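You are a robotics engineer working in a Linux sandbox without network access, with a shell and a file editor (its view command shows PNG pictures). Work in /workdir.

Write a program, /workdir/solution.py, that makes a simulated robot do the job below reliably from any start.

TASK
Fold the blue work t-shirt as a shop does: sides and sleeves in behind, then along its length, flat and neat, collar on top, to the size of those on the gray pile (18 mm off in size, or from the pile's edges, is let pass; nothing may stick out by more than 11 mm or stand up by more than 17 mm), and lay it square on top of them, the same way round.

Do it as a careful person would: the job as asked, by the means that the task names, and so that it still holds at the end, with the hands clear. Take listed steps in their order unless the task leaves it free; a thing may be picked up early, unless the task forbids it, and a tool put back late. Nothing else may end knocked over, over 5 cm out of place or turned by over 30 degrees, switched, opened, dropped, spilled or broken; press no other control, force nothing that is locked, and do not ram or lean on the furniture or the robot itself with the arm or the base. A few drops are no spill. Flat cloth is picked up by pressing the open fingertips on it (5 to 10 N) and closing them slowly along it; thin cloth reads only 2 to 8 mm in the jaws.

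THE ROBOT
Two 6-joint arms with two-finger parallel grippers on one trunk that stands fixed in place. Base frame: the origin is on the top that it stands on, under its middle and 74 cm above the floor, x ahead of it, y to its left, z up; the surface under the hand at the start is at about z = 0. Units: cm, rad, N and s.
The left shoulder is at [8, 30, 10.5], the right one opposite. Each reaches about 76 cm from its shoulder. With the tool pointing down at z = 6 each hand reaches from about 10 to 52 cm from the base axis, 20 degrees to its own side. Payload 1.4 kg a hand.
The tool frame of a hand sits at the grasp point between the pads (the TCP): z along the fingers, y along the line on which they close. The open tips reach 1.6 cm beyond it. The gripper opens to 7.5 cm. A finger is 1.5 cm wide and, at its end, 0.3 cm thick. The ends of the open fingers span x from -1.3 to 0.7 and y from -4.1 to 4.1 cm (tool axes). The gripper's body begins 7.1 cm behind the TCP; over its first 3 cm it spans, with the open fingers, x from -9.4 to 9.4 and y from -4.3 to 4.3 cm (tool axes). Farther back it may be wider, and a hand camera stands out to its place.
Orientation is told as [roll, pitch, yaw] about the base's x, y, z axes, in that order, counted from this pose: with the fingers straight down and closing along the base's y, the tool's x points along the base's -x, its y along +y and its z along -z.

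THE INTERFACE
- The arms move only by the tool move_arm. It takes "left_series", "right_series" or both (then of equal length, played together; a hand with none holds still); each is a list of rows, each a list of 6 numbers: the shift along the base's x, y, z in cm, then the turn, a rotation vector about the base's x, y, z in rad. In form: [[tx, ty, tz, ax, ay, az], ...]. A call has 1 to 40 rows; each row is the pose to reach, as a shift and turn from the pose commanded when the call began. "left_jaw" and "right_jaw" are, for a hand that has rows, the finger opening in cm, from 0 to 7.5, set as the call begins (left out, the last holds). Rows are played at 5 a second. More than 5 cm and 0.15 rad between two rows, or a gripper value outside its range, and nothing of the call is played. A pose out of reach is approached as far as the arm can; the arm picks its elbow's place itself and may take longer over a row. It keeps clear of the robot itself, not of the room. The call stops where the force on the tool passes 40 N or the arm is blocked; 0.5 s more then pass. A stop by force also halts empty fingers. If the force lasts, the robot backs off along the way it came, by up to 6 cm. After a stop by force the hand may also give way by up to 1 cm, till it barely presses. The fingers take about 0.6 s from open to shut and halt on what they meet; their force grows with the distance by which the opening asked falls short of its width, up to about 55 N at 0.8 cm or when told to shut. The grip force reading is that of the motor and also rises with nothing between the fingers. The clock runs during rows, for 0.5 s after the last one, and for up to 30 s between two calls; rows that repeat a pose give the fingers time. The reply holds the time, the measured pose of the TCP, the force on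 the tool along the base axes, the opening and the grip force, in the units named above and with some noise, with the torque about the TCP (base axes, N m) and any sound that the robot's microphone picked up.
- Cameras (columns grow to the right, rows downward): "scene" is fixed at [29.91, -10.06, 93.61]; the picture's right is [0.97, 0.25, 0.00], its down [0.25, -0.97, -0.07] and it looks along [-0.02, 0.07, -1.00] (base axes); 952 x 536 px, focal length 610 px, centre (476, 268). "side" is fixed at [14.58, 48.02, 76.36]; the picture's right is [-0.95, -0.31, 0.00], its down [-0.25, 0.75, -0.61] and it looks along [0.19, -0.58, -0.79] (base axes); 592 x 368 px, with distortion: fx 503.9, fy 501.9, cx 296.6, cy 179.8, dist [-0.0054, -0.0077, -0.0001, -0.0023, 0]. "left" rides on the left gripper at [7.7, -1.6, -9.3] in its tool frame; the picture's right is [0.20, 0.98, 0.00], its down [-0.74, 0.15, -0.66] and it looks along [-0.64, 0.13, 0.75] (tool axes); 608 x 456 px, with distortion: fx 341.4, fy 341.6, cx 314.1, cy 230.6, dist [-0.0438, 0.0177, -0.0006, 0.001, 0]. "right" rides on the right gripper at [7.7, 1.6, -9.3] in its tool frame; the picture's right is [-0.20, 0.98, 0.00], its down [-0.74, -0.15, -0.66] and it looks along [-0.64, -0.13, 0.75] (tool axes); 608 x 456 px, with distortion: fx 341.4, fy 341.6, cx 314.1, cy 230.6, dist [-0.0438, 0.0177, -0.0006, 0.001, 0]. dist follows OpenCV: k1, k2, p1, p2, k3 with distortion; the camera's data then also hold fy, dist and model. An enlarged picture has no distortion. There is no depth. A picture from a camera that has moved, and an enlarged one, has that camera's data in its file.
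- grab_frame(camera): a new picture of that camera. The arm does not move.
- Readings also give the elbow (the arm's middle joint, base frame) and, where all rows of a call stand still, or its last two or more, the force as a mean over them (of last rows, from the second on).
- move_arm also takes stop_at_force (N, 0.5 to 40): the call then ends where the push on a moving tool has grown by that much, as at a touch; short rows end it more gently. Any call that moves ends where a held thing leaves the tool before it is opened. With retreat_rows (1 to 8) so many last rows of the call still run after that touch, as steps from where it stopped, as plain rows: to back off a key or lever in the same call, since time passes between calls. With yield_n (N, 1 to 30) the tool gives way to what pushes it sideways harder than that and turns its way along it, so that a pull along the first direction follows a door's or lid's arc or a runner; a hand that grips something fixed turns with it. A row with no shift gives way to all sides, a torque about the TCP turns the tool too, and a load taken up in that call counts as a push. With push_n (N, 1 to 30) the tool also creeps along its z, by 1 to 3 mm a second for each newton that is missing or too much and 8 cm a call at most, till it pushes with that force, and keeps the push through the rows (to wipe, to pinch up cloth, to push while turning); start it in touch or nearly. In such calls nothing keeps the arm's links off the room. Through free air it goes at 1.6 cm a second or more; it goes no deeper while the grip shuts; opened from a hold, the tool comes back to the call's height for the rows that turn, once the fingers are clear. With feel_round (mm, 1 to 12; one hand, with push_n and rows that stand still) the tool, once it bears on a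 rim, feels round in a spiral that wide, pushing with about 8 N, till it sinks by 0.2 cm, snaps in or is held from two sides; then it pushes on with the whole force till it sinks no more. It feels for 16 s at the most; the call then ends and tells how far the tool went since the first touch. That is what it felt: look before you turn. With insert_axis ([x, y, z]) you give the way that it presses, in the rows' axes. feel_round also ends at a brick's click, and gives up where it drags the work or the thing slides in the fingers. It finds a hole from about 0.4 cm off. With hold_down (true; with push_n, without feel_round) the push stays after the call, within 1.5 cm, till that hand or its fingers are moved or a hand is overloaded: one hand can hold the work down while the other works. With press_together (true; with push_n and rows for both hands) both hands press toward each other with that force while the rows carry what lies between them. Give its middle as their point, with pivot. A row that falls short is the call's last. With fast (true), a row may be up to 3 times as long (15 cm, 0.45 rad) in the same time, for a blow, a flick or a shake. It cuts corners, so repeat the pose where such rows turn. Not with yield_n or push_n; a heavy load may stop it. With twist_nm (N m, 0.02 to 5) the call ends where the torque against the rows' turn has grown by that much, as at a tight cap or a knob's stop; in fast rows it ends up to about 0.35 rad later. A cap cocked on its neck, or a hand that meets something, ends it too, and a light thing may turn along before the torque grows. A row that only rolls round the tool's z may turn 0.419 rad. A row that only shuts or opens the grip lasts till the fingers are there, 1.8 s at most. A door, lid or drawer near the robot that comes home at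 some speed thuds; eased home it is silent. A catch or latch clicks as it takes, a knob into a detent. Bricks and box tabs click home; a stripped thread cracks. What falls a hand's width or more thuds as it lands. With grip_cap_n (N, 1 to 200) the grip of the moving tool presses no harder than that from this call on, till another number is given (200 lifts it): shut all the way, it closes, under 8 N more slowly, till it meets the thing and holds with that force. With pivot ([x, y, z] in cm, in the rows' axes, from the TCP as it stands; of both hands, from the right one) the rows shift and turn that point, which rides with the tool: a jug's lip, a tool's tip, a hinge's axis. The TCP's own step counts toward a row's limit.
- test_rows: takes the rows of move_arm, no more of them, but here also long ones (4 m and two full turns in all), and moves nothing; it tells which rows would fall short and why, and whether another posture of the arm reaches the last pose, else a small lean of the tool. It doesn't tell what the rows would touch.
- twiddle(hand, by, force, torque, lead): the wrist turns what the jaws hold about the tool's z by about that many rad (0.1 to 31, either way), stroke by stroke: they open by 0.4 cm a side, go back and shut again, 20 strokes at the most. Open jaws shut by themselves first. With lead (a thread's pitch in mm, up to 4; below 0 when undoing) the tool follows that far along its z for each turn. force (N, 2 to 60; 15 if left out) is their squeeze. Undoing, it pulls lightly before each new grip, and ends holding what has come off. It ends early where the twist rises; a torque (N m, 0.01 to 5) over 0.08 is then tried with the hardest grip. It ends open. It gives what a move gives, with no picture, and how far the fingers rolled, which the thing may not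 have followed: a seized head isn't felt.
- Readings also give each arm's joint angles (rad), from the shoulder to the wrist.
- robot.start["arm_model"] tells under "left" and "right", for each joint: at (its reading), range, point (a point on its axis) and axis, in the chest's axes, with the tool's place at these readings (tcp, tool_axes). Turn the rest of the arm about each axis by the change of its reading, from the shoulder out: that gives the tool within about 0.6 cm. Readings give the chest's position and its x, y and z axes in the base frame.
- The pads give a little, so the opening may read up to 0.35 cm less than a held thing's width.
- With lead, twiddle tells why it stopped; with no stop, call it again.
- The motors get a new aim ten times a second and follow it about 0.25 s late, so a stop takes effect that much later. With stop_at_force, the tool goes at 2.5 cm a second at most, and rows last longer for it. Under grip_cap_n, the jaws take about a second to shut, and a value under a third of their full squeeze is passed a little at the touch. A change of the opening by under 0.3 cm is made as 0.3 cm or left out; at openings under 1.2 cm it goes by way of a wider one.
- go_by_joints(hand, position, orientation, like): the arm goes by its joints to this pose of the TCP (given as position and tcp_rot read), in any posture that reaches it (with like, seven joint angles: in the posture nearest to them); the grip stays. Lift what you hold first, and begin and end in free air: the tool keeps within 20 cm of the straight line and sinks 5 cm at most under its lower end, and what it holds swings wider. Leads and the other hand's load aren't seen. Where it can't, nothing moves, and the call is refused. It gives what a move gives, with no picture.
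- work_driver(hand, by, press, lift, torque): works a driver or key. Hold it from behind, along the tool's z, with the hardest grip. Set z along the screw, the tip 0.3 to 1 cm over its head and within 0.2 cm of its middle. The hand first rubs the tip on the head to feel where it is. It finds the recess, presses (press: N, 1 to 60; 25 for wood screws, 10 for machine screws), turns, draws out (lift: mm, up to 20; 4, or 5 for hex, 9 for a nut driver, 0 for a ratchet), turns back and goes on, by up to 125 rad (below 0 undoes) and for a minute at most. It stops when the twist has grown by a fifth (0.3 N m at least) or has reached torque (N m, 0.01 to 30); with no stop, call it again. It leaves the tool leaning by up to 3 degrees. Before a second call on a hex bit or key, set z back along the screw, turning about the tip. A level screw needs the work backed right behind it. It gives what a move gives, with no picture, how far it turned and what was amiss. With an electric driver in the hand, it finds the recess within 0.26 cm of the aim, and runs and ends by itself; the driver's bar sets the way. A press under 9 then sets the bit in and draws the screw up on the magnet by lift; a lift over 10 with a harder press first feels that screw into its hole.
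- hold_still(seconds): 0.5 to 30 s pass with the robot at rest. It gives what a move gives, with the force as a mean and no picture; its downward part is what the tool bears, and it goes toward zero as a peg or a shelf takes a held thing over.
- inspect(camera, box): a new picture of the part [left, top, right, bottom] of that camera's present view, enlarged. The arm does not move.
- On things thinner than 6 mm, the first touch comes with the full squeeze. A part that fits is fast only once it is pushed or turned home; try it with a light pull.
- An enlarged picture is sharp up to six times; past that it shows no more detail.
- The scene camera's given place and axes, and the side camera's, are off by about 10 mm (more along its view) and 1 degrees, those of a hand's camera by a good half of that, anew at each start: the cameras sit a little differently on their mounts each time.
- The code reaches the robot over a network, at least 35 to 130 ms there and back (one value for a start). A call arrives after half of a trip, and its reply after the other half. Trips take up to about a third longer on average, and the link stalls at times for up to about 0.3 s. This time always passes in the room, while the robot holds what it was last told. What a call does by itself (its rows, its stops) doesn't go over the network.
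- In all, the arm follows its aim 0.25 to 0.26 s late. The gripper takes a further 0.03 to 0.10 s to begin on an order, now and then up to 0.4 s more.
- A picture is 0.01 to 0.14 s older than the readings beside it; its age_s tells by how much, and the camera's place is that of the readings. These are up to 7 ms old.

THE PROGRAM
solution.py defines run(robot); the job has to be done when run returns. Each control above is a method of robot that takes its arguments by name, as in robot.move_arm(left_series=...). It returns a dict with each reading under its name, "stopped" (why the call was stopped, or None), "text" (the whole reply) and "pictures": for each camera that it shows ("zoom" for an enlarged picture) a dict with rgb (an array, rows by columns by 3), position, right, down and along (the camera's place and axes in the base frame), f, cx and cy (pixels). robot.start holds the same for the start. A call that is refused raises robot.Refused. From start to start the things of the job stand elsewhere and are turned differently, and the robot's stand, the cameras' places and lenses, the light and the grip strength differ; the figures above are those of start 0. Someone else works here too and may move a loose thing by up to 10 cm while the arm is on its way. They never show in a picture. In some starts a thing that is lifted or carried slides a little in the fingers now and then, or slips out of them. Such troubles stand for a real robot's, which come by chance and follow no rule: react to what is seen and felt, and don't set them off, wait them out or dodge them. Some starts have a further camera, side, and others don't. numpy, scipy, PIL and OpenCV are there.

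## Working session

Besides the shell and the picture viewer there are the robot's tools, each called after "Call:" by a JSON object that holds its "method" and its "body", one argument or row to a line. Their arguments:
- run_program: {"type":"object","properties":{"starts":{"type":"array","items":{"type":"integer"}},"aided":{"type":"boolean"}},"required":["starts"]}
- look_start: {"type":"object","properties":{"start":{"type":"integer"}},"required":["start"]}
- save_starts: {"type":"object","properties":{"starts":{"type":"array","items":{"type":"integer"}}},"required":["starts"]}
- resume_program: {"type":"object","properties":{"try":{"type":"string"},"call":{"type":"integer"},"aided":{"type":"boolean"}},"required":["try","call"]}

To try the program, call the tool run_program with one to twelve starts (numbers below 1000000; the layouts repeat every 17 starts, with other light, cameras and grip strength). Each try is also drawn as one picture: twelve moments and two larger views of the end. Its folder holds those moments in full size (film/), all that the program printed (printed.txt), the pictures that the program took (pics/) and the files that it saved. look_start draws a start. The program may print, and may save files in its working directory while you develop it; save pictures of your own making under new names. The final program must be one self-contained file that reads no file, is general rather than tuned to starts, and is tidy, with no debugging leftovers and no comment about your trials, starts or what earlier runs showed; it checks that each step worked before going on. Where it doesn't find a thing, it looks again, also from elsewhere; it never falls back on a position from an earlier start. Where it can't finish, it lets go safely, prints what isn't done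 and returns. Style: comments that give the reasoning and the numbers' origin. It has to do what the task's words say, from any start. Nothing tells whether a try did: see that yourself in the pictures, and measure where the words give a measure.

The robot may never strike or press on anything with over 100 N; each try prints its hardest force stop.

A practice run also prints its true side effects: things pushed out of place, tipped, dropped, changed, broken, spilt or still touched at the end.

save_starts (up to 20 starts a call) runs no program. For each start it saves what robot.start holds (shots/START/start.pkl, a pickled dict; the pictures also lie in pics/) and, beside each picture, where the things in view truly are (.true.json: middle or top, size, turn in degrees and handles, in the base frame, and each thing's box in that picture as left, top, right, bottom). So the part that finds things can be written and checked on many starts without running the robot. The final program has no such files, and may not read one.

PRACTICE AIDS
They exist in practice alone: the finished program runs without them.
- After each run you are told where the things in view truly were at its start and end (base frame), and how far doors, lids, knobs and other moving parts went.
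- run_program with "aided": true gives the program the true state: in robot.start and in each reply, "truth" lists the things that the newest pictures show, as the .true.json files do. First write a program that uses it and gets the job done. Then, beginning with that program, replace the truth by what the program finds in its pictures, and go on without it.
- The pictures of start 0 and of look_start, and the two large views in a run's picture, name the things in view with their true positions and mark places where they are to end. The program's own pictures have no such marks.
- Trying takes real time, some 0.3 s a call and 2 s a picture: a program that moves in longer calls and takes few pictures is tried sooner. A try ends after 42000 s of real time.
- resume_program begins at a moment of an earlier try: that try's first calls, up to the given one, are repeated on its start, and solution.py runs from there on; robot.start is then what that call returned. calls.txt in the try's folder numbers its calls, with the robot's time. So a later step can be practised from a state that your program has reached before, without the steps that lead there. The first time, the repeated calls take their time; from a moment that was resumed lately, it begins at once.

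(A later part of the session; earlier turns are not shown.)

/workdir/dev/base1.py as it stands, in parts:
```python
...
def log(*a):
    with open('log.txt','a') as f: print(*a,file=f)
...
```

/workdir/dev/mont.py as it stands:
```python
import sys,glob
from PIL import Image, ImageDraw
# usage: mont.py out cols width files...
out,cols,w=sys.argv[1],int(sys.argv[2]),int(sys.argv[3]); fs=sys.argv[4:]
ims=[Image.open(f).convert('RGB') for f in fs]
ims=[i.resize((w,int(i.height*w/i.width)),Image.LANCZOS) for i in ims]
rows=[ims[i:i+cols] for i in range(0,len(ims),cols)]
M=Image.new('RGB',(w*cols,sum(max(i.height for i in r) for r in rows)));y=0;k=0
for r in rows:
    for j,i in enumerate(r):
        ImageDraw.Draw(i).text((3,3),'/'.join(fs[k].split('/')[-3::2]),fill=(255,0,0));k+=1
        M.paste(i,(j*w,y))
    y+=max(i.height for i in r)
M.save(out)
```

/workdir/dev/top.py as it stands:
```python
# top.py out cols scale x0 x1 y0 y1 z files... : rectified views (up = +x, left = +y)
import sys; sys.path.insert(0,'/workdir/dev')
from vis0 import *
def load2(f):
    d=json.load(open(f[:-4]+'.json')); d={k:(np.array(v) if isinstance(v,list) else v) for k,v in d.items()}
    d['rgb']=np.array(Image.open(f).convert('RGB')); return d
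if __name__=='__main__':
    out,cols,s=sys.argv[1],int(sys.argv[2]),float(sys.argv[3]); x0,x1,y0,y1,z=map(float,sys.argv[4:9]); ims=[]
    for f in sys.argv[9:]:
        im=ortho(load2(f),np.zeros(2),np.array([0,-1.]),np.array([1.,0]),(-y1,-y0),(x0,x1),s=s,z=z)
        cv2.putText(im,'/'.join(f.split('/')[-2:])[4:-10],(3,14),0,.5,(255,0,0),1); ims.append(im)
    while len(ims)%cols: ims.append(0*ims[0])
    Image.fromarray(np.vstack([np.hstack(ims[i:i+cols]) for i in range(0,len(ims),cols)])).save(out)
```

View /workdir/start0/pics/000_scene.png

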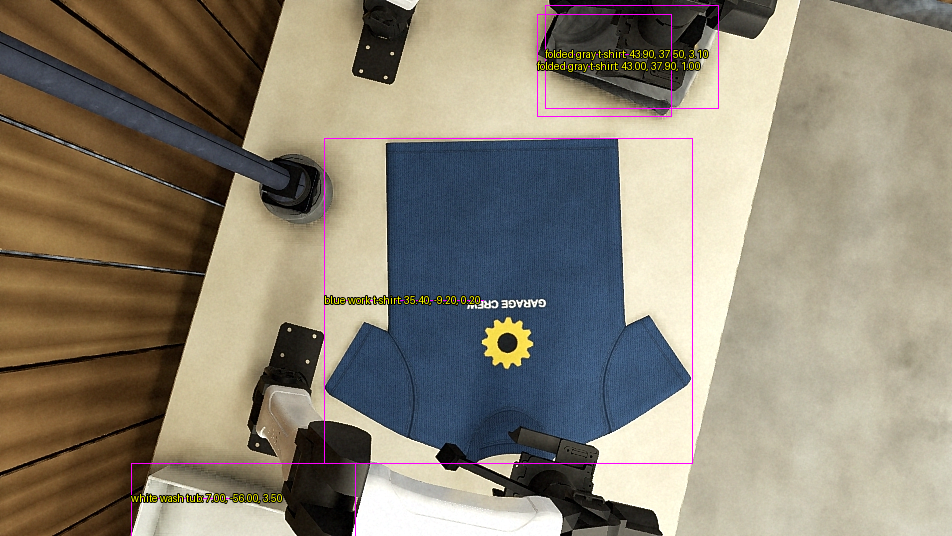

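```bash
cd /workdir; ls runs; ls runs/004_start1 | head -80; cat shots/0/pics/000_scene.true.json | head -c 3500; cat dev/vis0.py; cat dev/kin.py
```

```text
002_start0
003_start1
003_start14
003_start15
003_start2
003_start6
003_start9
004_start0
004_start1
004_start11
004_start12
004_start13
004_start16
004_start19
004_start2
004_start4
004_start5
004_start7
004_start8
a0_left.jpg
a0_left.json
a0_right.jpg
a0_right.json
a1_left.jpg
a1_left.json
a1_right.jpg
a1_right.json
a2_left.jpg
a2_left.json
a2_right.jpg
a2_right.json
a2_scene.jpg
a2_scene.json
a2_side.jpg
a2_side.json
a9_scene.jpg
a9_scene.json
b0_left.jpg
b0_left.json
b0_right.jpg
b0_right.json
b1_left.jpg
b1_left.json
b1_right.jpg
b1_right.json
b2_left.jpg
b2_left.json
b2_right.jpg
b2_right.json
b2_scene.jpg
b2_scene.json
b2_side.jpg
b2_side.json
b9_scene.jpg
b9_scene.json
b9_side.jpg
b9_side.json
c0_left.jpg
c0_left.json
c0_right.jpg
c0_right.json
c1_left.jpg
c1_left.json
c1_right.jpg
c1_right.json
c2_left.jpg
c2_left.json
c2_right.jpg
c2_right.json
c2_scene.jpg
c2_scene.json
c2_side.jpg
c2_side.json
c3_left.jpg
c3_left.json
c3_right.jpg
c3_right.json
c3_scene.jpg
c3_scene.json
c3_side.jpg
c3_side.json
c9_scene.jpg
c9_scene.json
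c9_side.jpg
c9_side.json
calls.txt
d0_left.jpg
d0_left.json
d1_left.jpg
d1_left.json
d2_left.jpg
d2_left.json
d2_right.jpg
d2_right.json
d2_scene.jpg
d2_scene.json
d2_side.jpg
d2_side.json
d3_left.jpg
{"time_s": 0.0, "things": [{"name": "blue work t-shirt", "centre": [35.4, -9.2, 0.2], "corners": [[65.3, -13.8, 0.3], [45.9, 20.8, 0.2], [10.8, 10.8, 0.3], [12.5, -28.9, 0.3]], "top_z": 0.8, "own_corners": [[45.9, 20.8, 0.2], [10.8, 10.8, 0.3], [12.5, -28.9, 0.3], [65.3, -13.8, 0.3]], "lies_open": 1.0, "neck": [41.6, -30.7, 0.2], "box": [324, 138, 692, 463]}, {"name": "folded gray t-shirt", "centre": [43.9, 37.5, 3.1], "size": [21.5, 24.4, 2.1], "yaw": 80.0, "tilt": 0, "foot_top_z": [2.1, 4.1], "box": [545, 5, 718, 108]}, {"name": "folded gray t-shirt", "centre": [43.0, 37.9, 1.0], "size": [21.5, 24.4, 2.1], "yaw": 78.0, "tilt": 0, "foot_top_z": [-0.2, 2.2], "box": [537, 14, 671, 116]}, {"name": "white wash tub", "centre": [7.0, -56.0, 3.5], "size": [22.4, 29.4, 7.0], "yaw": 90.0, "tilt": 0, "foot_top_z": [0.0, 7.0], "box": [131, 463, 355, 536]}]}import numpy as np, cv2, json, pickle
from PIL import Image
from scipy.spatial.transform import Rotation as Rot
def load(path):
    d=json.load(open(path.replace('.png','.json'))); d={k:(np.array(v) if isinstance(v,list) else v) for k,v in d.items()}
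    d['rgb']=np.array(Image.open(path).convert('RGB')); return d
def KR(p):
    K=np.array([[p['f'],0,p['cx']],[0,p.get('fy',p['f']),p['cy']],[0,0,1.]])
    R=Rot.from_matrix(np.array([p['right'],p['down'],p['along']]).T).as_matrix()
    return K,np.array(p.get('dist',np.zeros(5)),float),R,np.array(p['position'],float)
def proj(p,X):
    K,D,R,c=KR(p); Y=(np.asarray(X,float).reshape(-1,3)-c)@R
    x,y=Y[:,0]/Y[:,2],Y[:,1]/Y[:,2]; r=x*x+y*y; k=1+D[0]*r+D[1]*r*r
    xd=x*k+2*D[2]*x*y+D[3]*(r+2*x*x); yd=y*k+D[2]*(r+2*y*y)+2*D[3]*x*y
    o=np.c_[K[0,0]*xd+K[0,2],K[1,1]*yd+K[1,2]]; o[Y[:,2]<=0.1]=-1e4
    return o
def ortho(p,o,u,v,ur,vr,s=10,z=0.3):
    a=np.arange(ur[0],ur[1],1/s); b=np.arange(vr[1],vr[0],-1/s)
    A,B=np.meshgrid(a,b); X=np.zeros(A.shape+(3,)); X[...,:2]=o+A[...,None]*u+B[...,None]*v; X[...,2]=z
    m=proj(p,X).reshape(A.shape+(2,)).astype(np.float32)
    return cv2.remap(p['rgb'],m[...,0],m[...,1],cv2.INTER_CUBIC)
import numpy as np, pickle
from scipy.spatial.transform import Rotation as Rot
from scipy.optimize import least_squares
R0=np.diag([-1.,1,-1])
st=pickle.load(open('/workdir/shots/0/start.pkl','rb'))
def fk(h,q,st=st):
    m=st['arm_model'][h]
    p=np.array(m['tcp']);R=np.array(m['tool_axes']).T
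    for i in range(6,-1,-1):
        a=np.array(m['axis'][i]);
        if not a.any(): continue
        r=Rot.from_rotvec(a/np.linalg.norm(a)*(q[i]-m['at'][i])).as_matrix();c=np.array(m['point'][i])
        p=c+r@(p-c);R=r@R
    return p+np.array(st['chest position']),R
def ik(h,p,R,q0=None):
    m=st['arm_model'][h];idx=[0,1,3,4,5,6]
    rg=np.array(m['range'])[idx]
    q=np.array(m['at'] if q0 is None else q0)
    def f(x):
        q[idx]=x;pp,RR=fk(h,q)
        return np.r_[pp-p,20*Rot.from_matrix(RR@R.T).as_rotvec()]
    s=least_squares(f,q[idx].copy(),bounds=(rg[:,0],rg[:,1]))
    q[idx]=s.x
    return q,np.linalg.norm(s.fun)
if __name__=='__main__':
    print(fk('left',st['left_joint angles']))
    print(Rot.from_euler('xyz',st['left_tcp_rot']).as_matrix()@R0)
    for z in [1.6,6,15,25,35,45]:
      for roll in [0,90]:
        out=[]
        for tilt in [-20,0,15,30,45,60,75]:
            R=Rot.from_euler('y',-tilt,degrees=True).as_matrix()@Rot.from_euler('z',roll,degrees=True).as_matrix()@R0
            ok=[r for r in range(4,82,2) if ik('right',np.array([6+r,-30,z]),R)[1]<0.1]
            out.append((tilt,ok[0],ok[-1]) if ok else (tilt,None))
        print(z,roll,out)
```

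```bash
cd /workdir; python3 dev/top.py /tmp/a.png 4 6 5 70 -45 25 1 runs/004_start*/b9_scene.jpg
```

```text
(no output)
```

View /tmp/a.png

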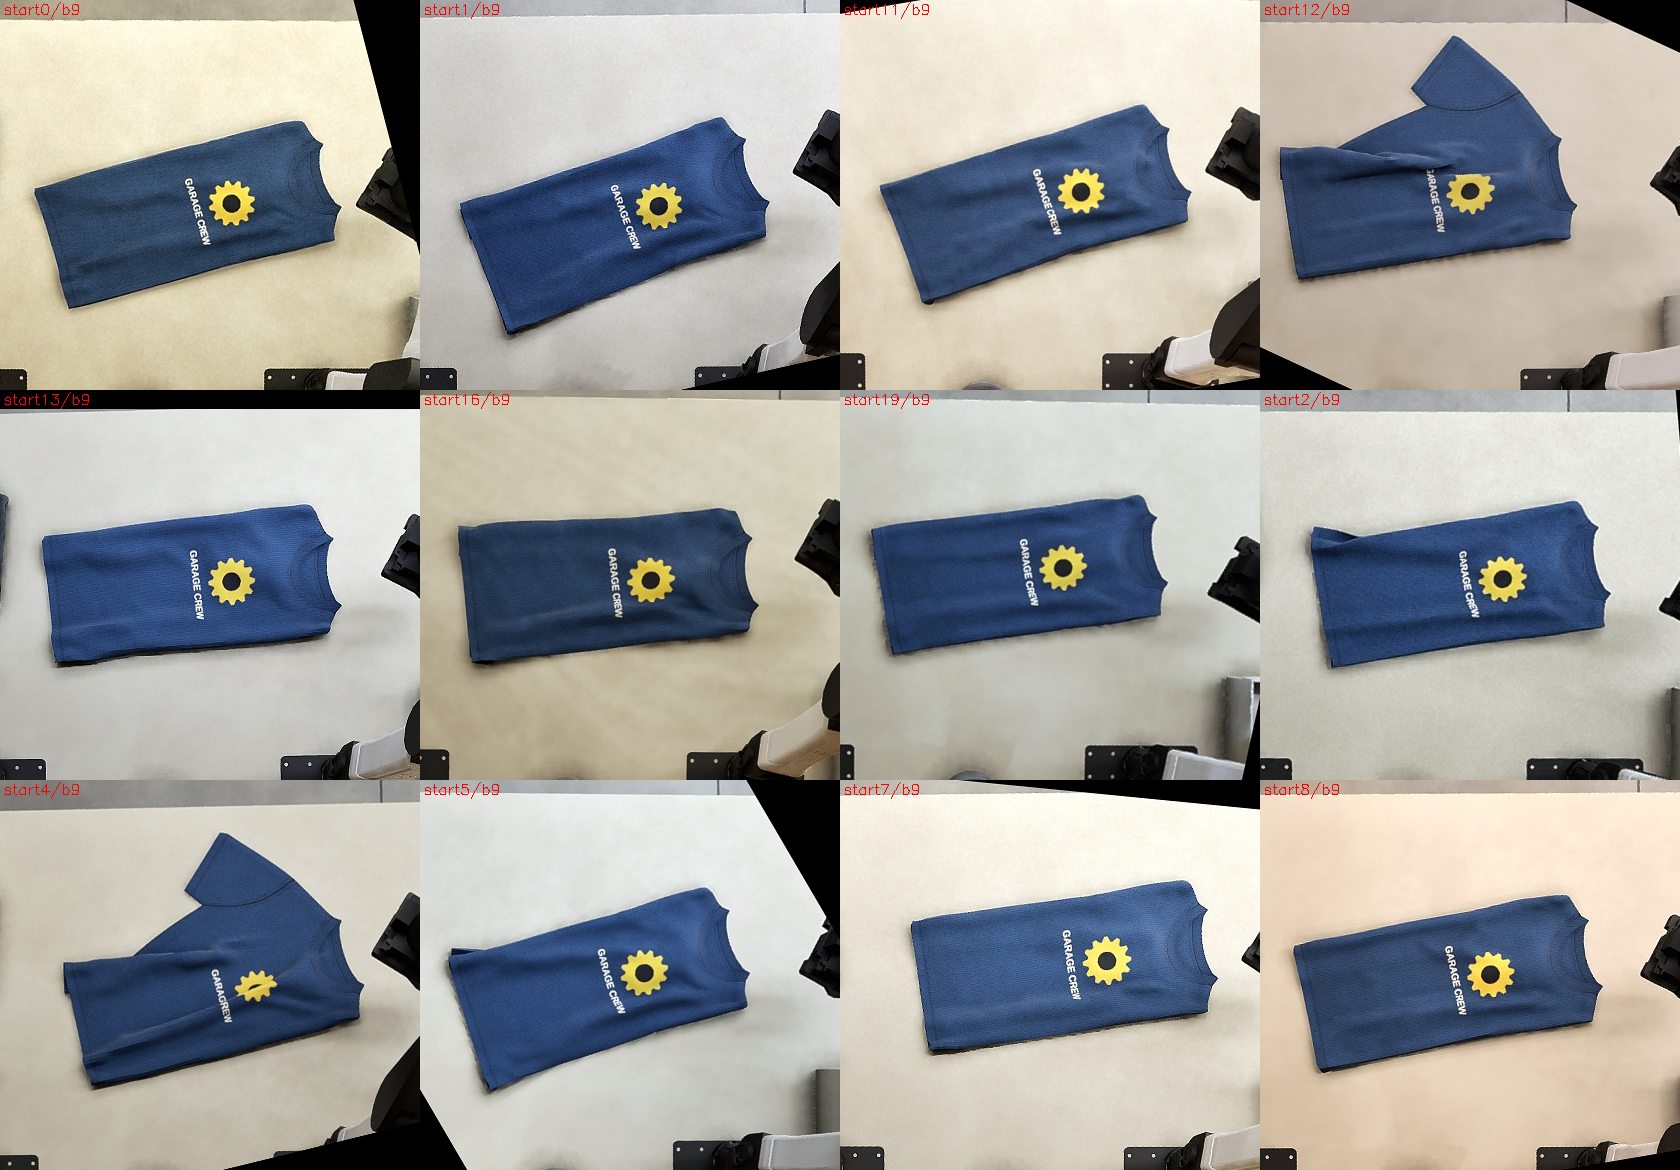

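```bash
cd /workdir; python3 - <<'E'
import json,re,numpy as np
np.set_printoptions(suppress=True,precision=1,linewidth=200)
for s in [0,1,2,5,7,8,11,13,16,19]:
    L=open(f'runs/004_start{s}/log.txt').read().split('\n')
    print(s,L[0][:60])
    for l in L:
        m=re.match(r'\s+TRUTH (\w+) \d+ (.*)',l)
        if m and m[1] in('a0','a2','a9','b1','b2','b9'):
            t=json.loads(m[2]); c=np.array(t['own_corners'])
            if m[1]=='a0':
                hem=(c[0]+c[1])/2; hem[2]=0; u=(c[0]-c[1]);u[2]=0;u/=np.linalg.norm(u); v=np.array([u[1],-u[0],0]); B=np.array([u,v,[0,0,1]]); continue
            q=(np.vstack([c,t['neck']])-hem)@B.T
            print('   ',m[1],'farhem',q[0],'nearhem',q[1],'nearsl',q[2],'farsl',q[3],'neck',q[4],t['top_z'])
E
```

```text
0 {'half': 10.75, 'high': False, 'open': 4.0, 'mode': 'two', '
    a2 farhem [3.7 1.9 4.2] nearhem [-14.7   1.5   0.2] nearsl [-26.1  38.8   0.1] farsl [ 1.  40.5  2.4] neck [-5.2 49.1  8.5] 18.6
    a9 farhem [9.3 0.7 0.2] nearhem [-15.3   0.3   0.2] nearsl [-24.4  39.1   0.2] farsl [ 1.9 38.4  0.1] neck [ 3.1 48.2  0.2] 2.2
    b1 farhem [9.2 0.3 0.2] nearhem [-13.3   0.6   0.2] nearsl [-21.9  40.1   0.2] farsl [ 1.5 38.2  0.1] neck [ 2.5 48.   0.2] 2.1
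    b2 farhem [7.4 2.  0.2] nearhem [-1.   3.   3.4] nearsl [ 2.4 42.5  2.1] farsl [ 1.  38.   0.1] neck [ 8.6 48.5  8.6] 18.5
    b9 farhem [8.5 0.7 0.2] nearhem [-4.4  1.3  0.2] nearsl [ 2.5 40.6  0.5] farsl [-0.4 37.   0.1] neck [ 0.5 47.8  0.2] 2.5
1 {'half': 10.75, 'high': False, 'open': 4.0, 'mode': 'two', '
    a2 farhem [4.  2.9 3.4] nearhem [-14.4   1.9   0.3] nearsl [-26.   39.2   0.1] farsl [ 0.9 41.6  2.4] neck [-5.  49.5  9.1] 19.0
    a9 farhem [7.8 0.4 0.2] nearhem [-15.6   0.5   0.2] nearsl [-24.3  39.3   0.2] farsl [ 2.6 39.8  0.1] neck [ 3.3 48.1  0.2] 2.3
    b1 farhem [6.8 0.5 0.2] nearhem [-14.    1.    0.6] nearsl [-22.6  40.3   0.2] farsl [ 2.1 39.7  0.1] neck [ 2.1 48.3  0.2] 2.4
    b2 farhem [5.8 1.7 0.2] nearhem [-2.5  3.   4.5] nearsl [ 3.9 41.9  2. ] farsl [ 1.8 39.8  0.1] neck [ 8.2 48.4  8.2] 19.0
    b9 farhem [7.  0.2 0.2] nearhem [-8.6  1.4  0.2] nearsl [ 3.1 40.2  0.5] farsl [ 0.3 38.9  0.1] neck [ 0.9 47.8  0.2] 2.5
2 {'half': 10.75, 'high': True, 'open': 4.0, 'mode': 'two', 'a
    a2 farhem [-1.9  0.  14.4] nearhem [-15.1   0.5   0.3] nearsl [-24.9  38.8   0.2] farsl [-1.6 38.8  2.2] neck [-4.4 48.6  9.3] 19.2
    a9 farhem [12.5  0.8  0.2] nearhem [-15.2   0.3   0.2] nearsl [-24.5  39.2   0.2] farsl [-0.7 36.7  0.1] neck [ 3.2 48.2  0.2] 2.7
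    b1 farhem [12.5  0.7  0.2] nearhem [-12.4   0.5   1.2] nearsl [-22.6  39.6   0.2] farsl [-0.8 36.6  0.1] neck [ 3.  48.2  0.2] 2.7
    b2 farhem [12.5  0.7  0.2] nearhem [ 4.9  1.  12.1] nearsl [ 4.9 40.5  2.7] farsl [-0.9 36.4  0.1] neck [ 7.6 47.9  8.2] 19.4
    b9 farhem [12.5  0.7  0.2] nearhem [-3.8  0.9  0.2] nearsl [ 4.  39.9  0.5] farsl [-0.9 36.3  0.1] neck [ 1.6 47.8  0.2] 2.6
5 {'half': 10.75, 'high': False, 'open': 4.0, 'mode': 'one', '
    a2 farhem [3.5 2.  4.6] nearhem [-14.2   1.8   0.3] nearsl [-25.9  39.1   0.1] farsl [ 1.5 41.   2.9] neck [-4.8 49.4  9. ] 19.0
    a9 farhem [13.4  1.3  0.2] nearhem [-15.5   0.7   0.2] nearsl [-24.2  39.6   0.2] farsl [ 3.2 38.8  0.1] neck [ 3.5 48.3  0.2] 2.3
    b1 farhem [13.3  1.5  0.2] nearhem [-13.3   0.8   0.6] nearsl [-22.2  40.2   0.2] farsl [ 2.8 38.7  0.1] neck [ 2.4 48.3  0.2] 2.4
    b2 farhem [12.6  2.2  0.2] nearhem [-1.6  2.9  4.3] nearsl [ 3.4 42.3  2.1] farsl [ 2.7 38.7  0.1] neck [ 8.  48.5  8.3] 19.1
    b9 farhem [13.4  1.6  0.2] nearhem [-7.4  1.2  0.2] nearsl [ 3.4 40.4  0.5] farsl [ 1.5 37.5  0.1] neck [ 1.3 47.8  0.2] 2.5
7 {'half': 10.75, 'high': True, 'open': 4.0, 'mode': 'one', 'a
    a2 farhem [-2.7 -0.1 12.6] nearhem [-16.4   0.2   0.3] nearsl [-25.2  38.8   0.2] farsl [-1.8 39.   2.2] neck [-4.5 48.1  8.8] 18.9
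    a9 farhem [8.5 0.1 0.2] nearhem [-15.4   0.2   0.3] nearsl [-24.3  39.    0.2] farsl [-0.2 37.6  0.1] neck [ 3.2 48.2  0.2] 2.7
    b1 farhem [7.5 0.2 0.2] nearhem [-13.2   0.2   0.3] nearsl [-22.1  39.6   0.2] farsl [-0.8 37.3  0.1] neck [ 2.  48.1  0.2] 2.2
    b2 farhem [7.3 0.3 0.2] nearhem [ 4.7  0.4 12.6] nearsl [ 4.6 39.4  2.4] farsl [-1.  37.   0.1] neck [ 7.4 47.7  7.8] 18.9
    b9 farhem [7.2 0.2 0.2] nearhem [-7.6  0.4  0.2] nearsl [ 4.1 38.8  0.5] farsl [-1.1 36.7  0.1] neck [ 1.  47.7  0.2] 2.4
8 {'half': 10.75, 'high': False, 'open': 3.0, 'mode': 'two', '
    a2 farhem [3.4 1.8 5.1] nearhem [-15.    1.2   0.3] nearsl [-26.2  38.7   0.1] farsl [-0.8 41.8  1.4] neck [-5.1 49.1  8. ] 18.0
    a9 farhem [8.4 0.2 0.2] nearhem [-15.6   0.    0.3] nearsl [-24.8  38.7   0.2] farsl [-0.1 39.3  0.1] neck [ 2.7 48.1  0.2] 2.2
    b1 farhem [7.5 0.1 0.2] nearhem [-14.    0.1   0.4] nearsl [-23.1  39.4   0.2] farsl [-0.3 39.2  0.1] neck [ 2.1 48.   0.2] 2.2
    b2 farhem [5.6 1.6 0.2] nearhem [-1.8  2.3  3.6] nearsl [ 0.9 42.4  1.9] farsl [-0.5 39.3  0.6] neck [ 7.5 48.   7.3] 18.2
    b9 farhem [5.7 0.4 0.2] nearhem [-5.4  0.6  0.1] nearsl [ 0.7 40.7  0.1] farsl [-1.3 38.   0.1] neck [ 1.  47.6  0.2] 2.3
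11 {'half': 10.75, 'high': False, 'open': 3.0, 'mode': 'two', '
    a2 farhem [4.5 2.1 4.3] nearhem [-14.7   1.6   0.3] nearsl [-26.5  39.    0.1] farsl [ 0.2 40.9  2.5] neck [-5.1 49.1  9. ] 18.9
    a9 farhem [10.1  0.6  0.2] nearhem [-15.9   0.5   0.3] nearsl [-24.9  39.2   0.2] farsl [ 1.2 38.6  0.1] neck [ 2.7 48.4  0.2] 2.1
    b1 farhem [9.5 0.3 0.2] nearhem [-14.3   0.4   0.3] nearsl [-23.4  39.6   0.2] farsl [ 1.1 38.4  0.1] neck [ 2.2 48.2  0.2] 2.1
    b2 farhem [8.3 1.6 0.2] nearhem [-0.8  3.4  2.2] nearsl [ 1.8 43.4  1.5] farsl [ 0.7 38.2  0.1] neck [ 7.5 48.4  9. ] 19.1
    b9 farhem [9.2 0.4 0.2] nearhem [-3.7  1.2  0.2] nearsl [ 1.1 41.6  0.1] farsl [-0.6 37.2  0.1] neck [ 0.4 47.9  0.2] 2.6
13 {'half': 10.75, 'high': False, 'open': 5.0, 'mode': 'two', '
    a2 farhem [3.7 2.1 4.6] nearhem [-14.3   1.4   0.3] nearsl [-26.2  38.6   0.1] farsl [ 0.3 42.2  2.6] neck [-5.2 49.2  8. ] 18.9
    a9 farhem [9.9 1.  0.2] nearhem [-15.1   0.2   0.2] nearsl [-24.7  38.9   0.2] farsl [ 2.6 39.3  0.1] neck [ 2.6 48.3  0.2] 2.4
    b1 farhem [9.5 0.8 0.2] nearhem [-12.9   1.5   0.6] nearsl [-21.6  39.7   0.2] farsl [ 2.3 39.2  0.1] neck [ 1.5 48.2  0.2] 2.7
    b2 farhem [7.9 2.6 0.2] nearhem [-1.6  3.4  5.1] nearsl [ 2.3 41.6  2.7] farsl [ 1.5 39.2  0.1] neck [ 7.2 48.1  9.5] 19.4
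    b9 farhem [8.7 1.7 0.2] nearhem [-5.6  2.   0.2] nearsl [ 3.2 39.6  0.5] farsl [ 0.6 38.5  0.1] neck [-0.7 48.1  0.2] 2.4
16 {'half': 10.75, 'high': False, 'open': 4.0, 'mode': 'one', '
    a2 farhem [4.  2.1 4.8] nearhem [-14.2   1.    0.3] nearsl [-26.9  38.    0.1] farsl [-0.  41.5  1.8] neck [-5.6 49.2  7.9] 18.3
    a9 farhem [8.5 0.1 0.2] nearhem [-15.3   0.1   0.2] nearsl [-25.2  38.6   0.2] farsl [ 1.5 39.   0.1] neck [ 2.1 47.9  0.2] 2.4
    b1 farhem [ 8.4 -0.1  0.2] nearhem [-13.2   0.1   0.8] nearsl [-23.5  39.3   0.2] farsl [ 1.3 39.   0.1] neck [ 1.5 48.   0.2] 2.5
    b2 farhem [7.3 1.1 0.2] nearhem [-1.   2.   4.5] nearsl [-1.2 42.1  1.5] farsl [ 0.6 38.9  0.1] neck [ 6.2 48.   8.3] 18.4
    b9 farhem [8.  0.5 0.2] nearhem [-9.5  1.9  0.2] nearsl [-2.3 41.1  0.1] farsl [ 0.2 38.5  0.1] neck [-0.5 47.9  0.2] 2.5
19 {'half': 10.75, 'high': True, 'open': 4.0, 'mode': 'two', 'a
    a2 farhem [-2.1 -0.3 14.4] nearhem [-15.3   0.3   0.3] nearsl [-24.8  38.7   0.2] farsl [ 2.2 37.7  3.1] neck [-4.4 48.3  9.4] 19.2
    a9 farhem [ 9.2 -0.1  0.2] nearhem [-15.2   0.    0.3] nearsl [-24.3  38.9   0.2] farsl [ 4.8 35.8  0.1] neck [ 3.3 48.   0.2] 2.5
    b1 farhem [ 8.9 -0.4  0.2] nearhem [-13.4   0.1   0.4] nearsl [-22.4  39.5   0.2] farsl [ 4.9 35.6  0.1] neck [ 3.2 47.8  0.2] 2.4
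    b2 farhem [ 8.5 -0.3  0.2] nearhem [ 5.2  0.4 11.3] nearsl [ 5.3 40.   2.7] farsl [ 4.8 35.5  0.1] neck [ 8.  47.6  8.3] 19.5
    b9 farhem [ 7.9 -0.3  0.2] nearhem [-4.5  0.6  0.2] nearsl [ 4.3 39.6  0.9] farsl [ 4.8 35.4  0.1] neck [ 1.9 47.5  0.2] 2.4
```

```bash
cd /workdir; ls runs/004_start*/b2_side.jpg; python3 dev/mont.py /tmp/a.png 3 600 $(ls runs/004_start{1,2,5,16,0,7}/{a2,b2,b9}_side.jpg 2>/dev/null | head -12)
```

```text
runs/004_start0/b2_side.jpg
runs/004_start1/b2_side.jpg
runs/004_start11/b2_side.jpg
runs/004_start12/b2_side.jpg
runs/004_start13/b2_side.jpg
runs/004_start16/b2_side.jpg
runs/004_start19/b2_side.jpg
runs/004_start2/b2_side.jpg
runs/004_start4/b2_side.jpg
runs/004_start5/b2_side.jpg
runs/004_start7/b2_side.jpg
runs/004_start8/b2_side.jpg
```

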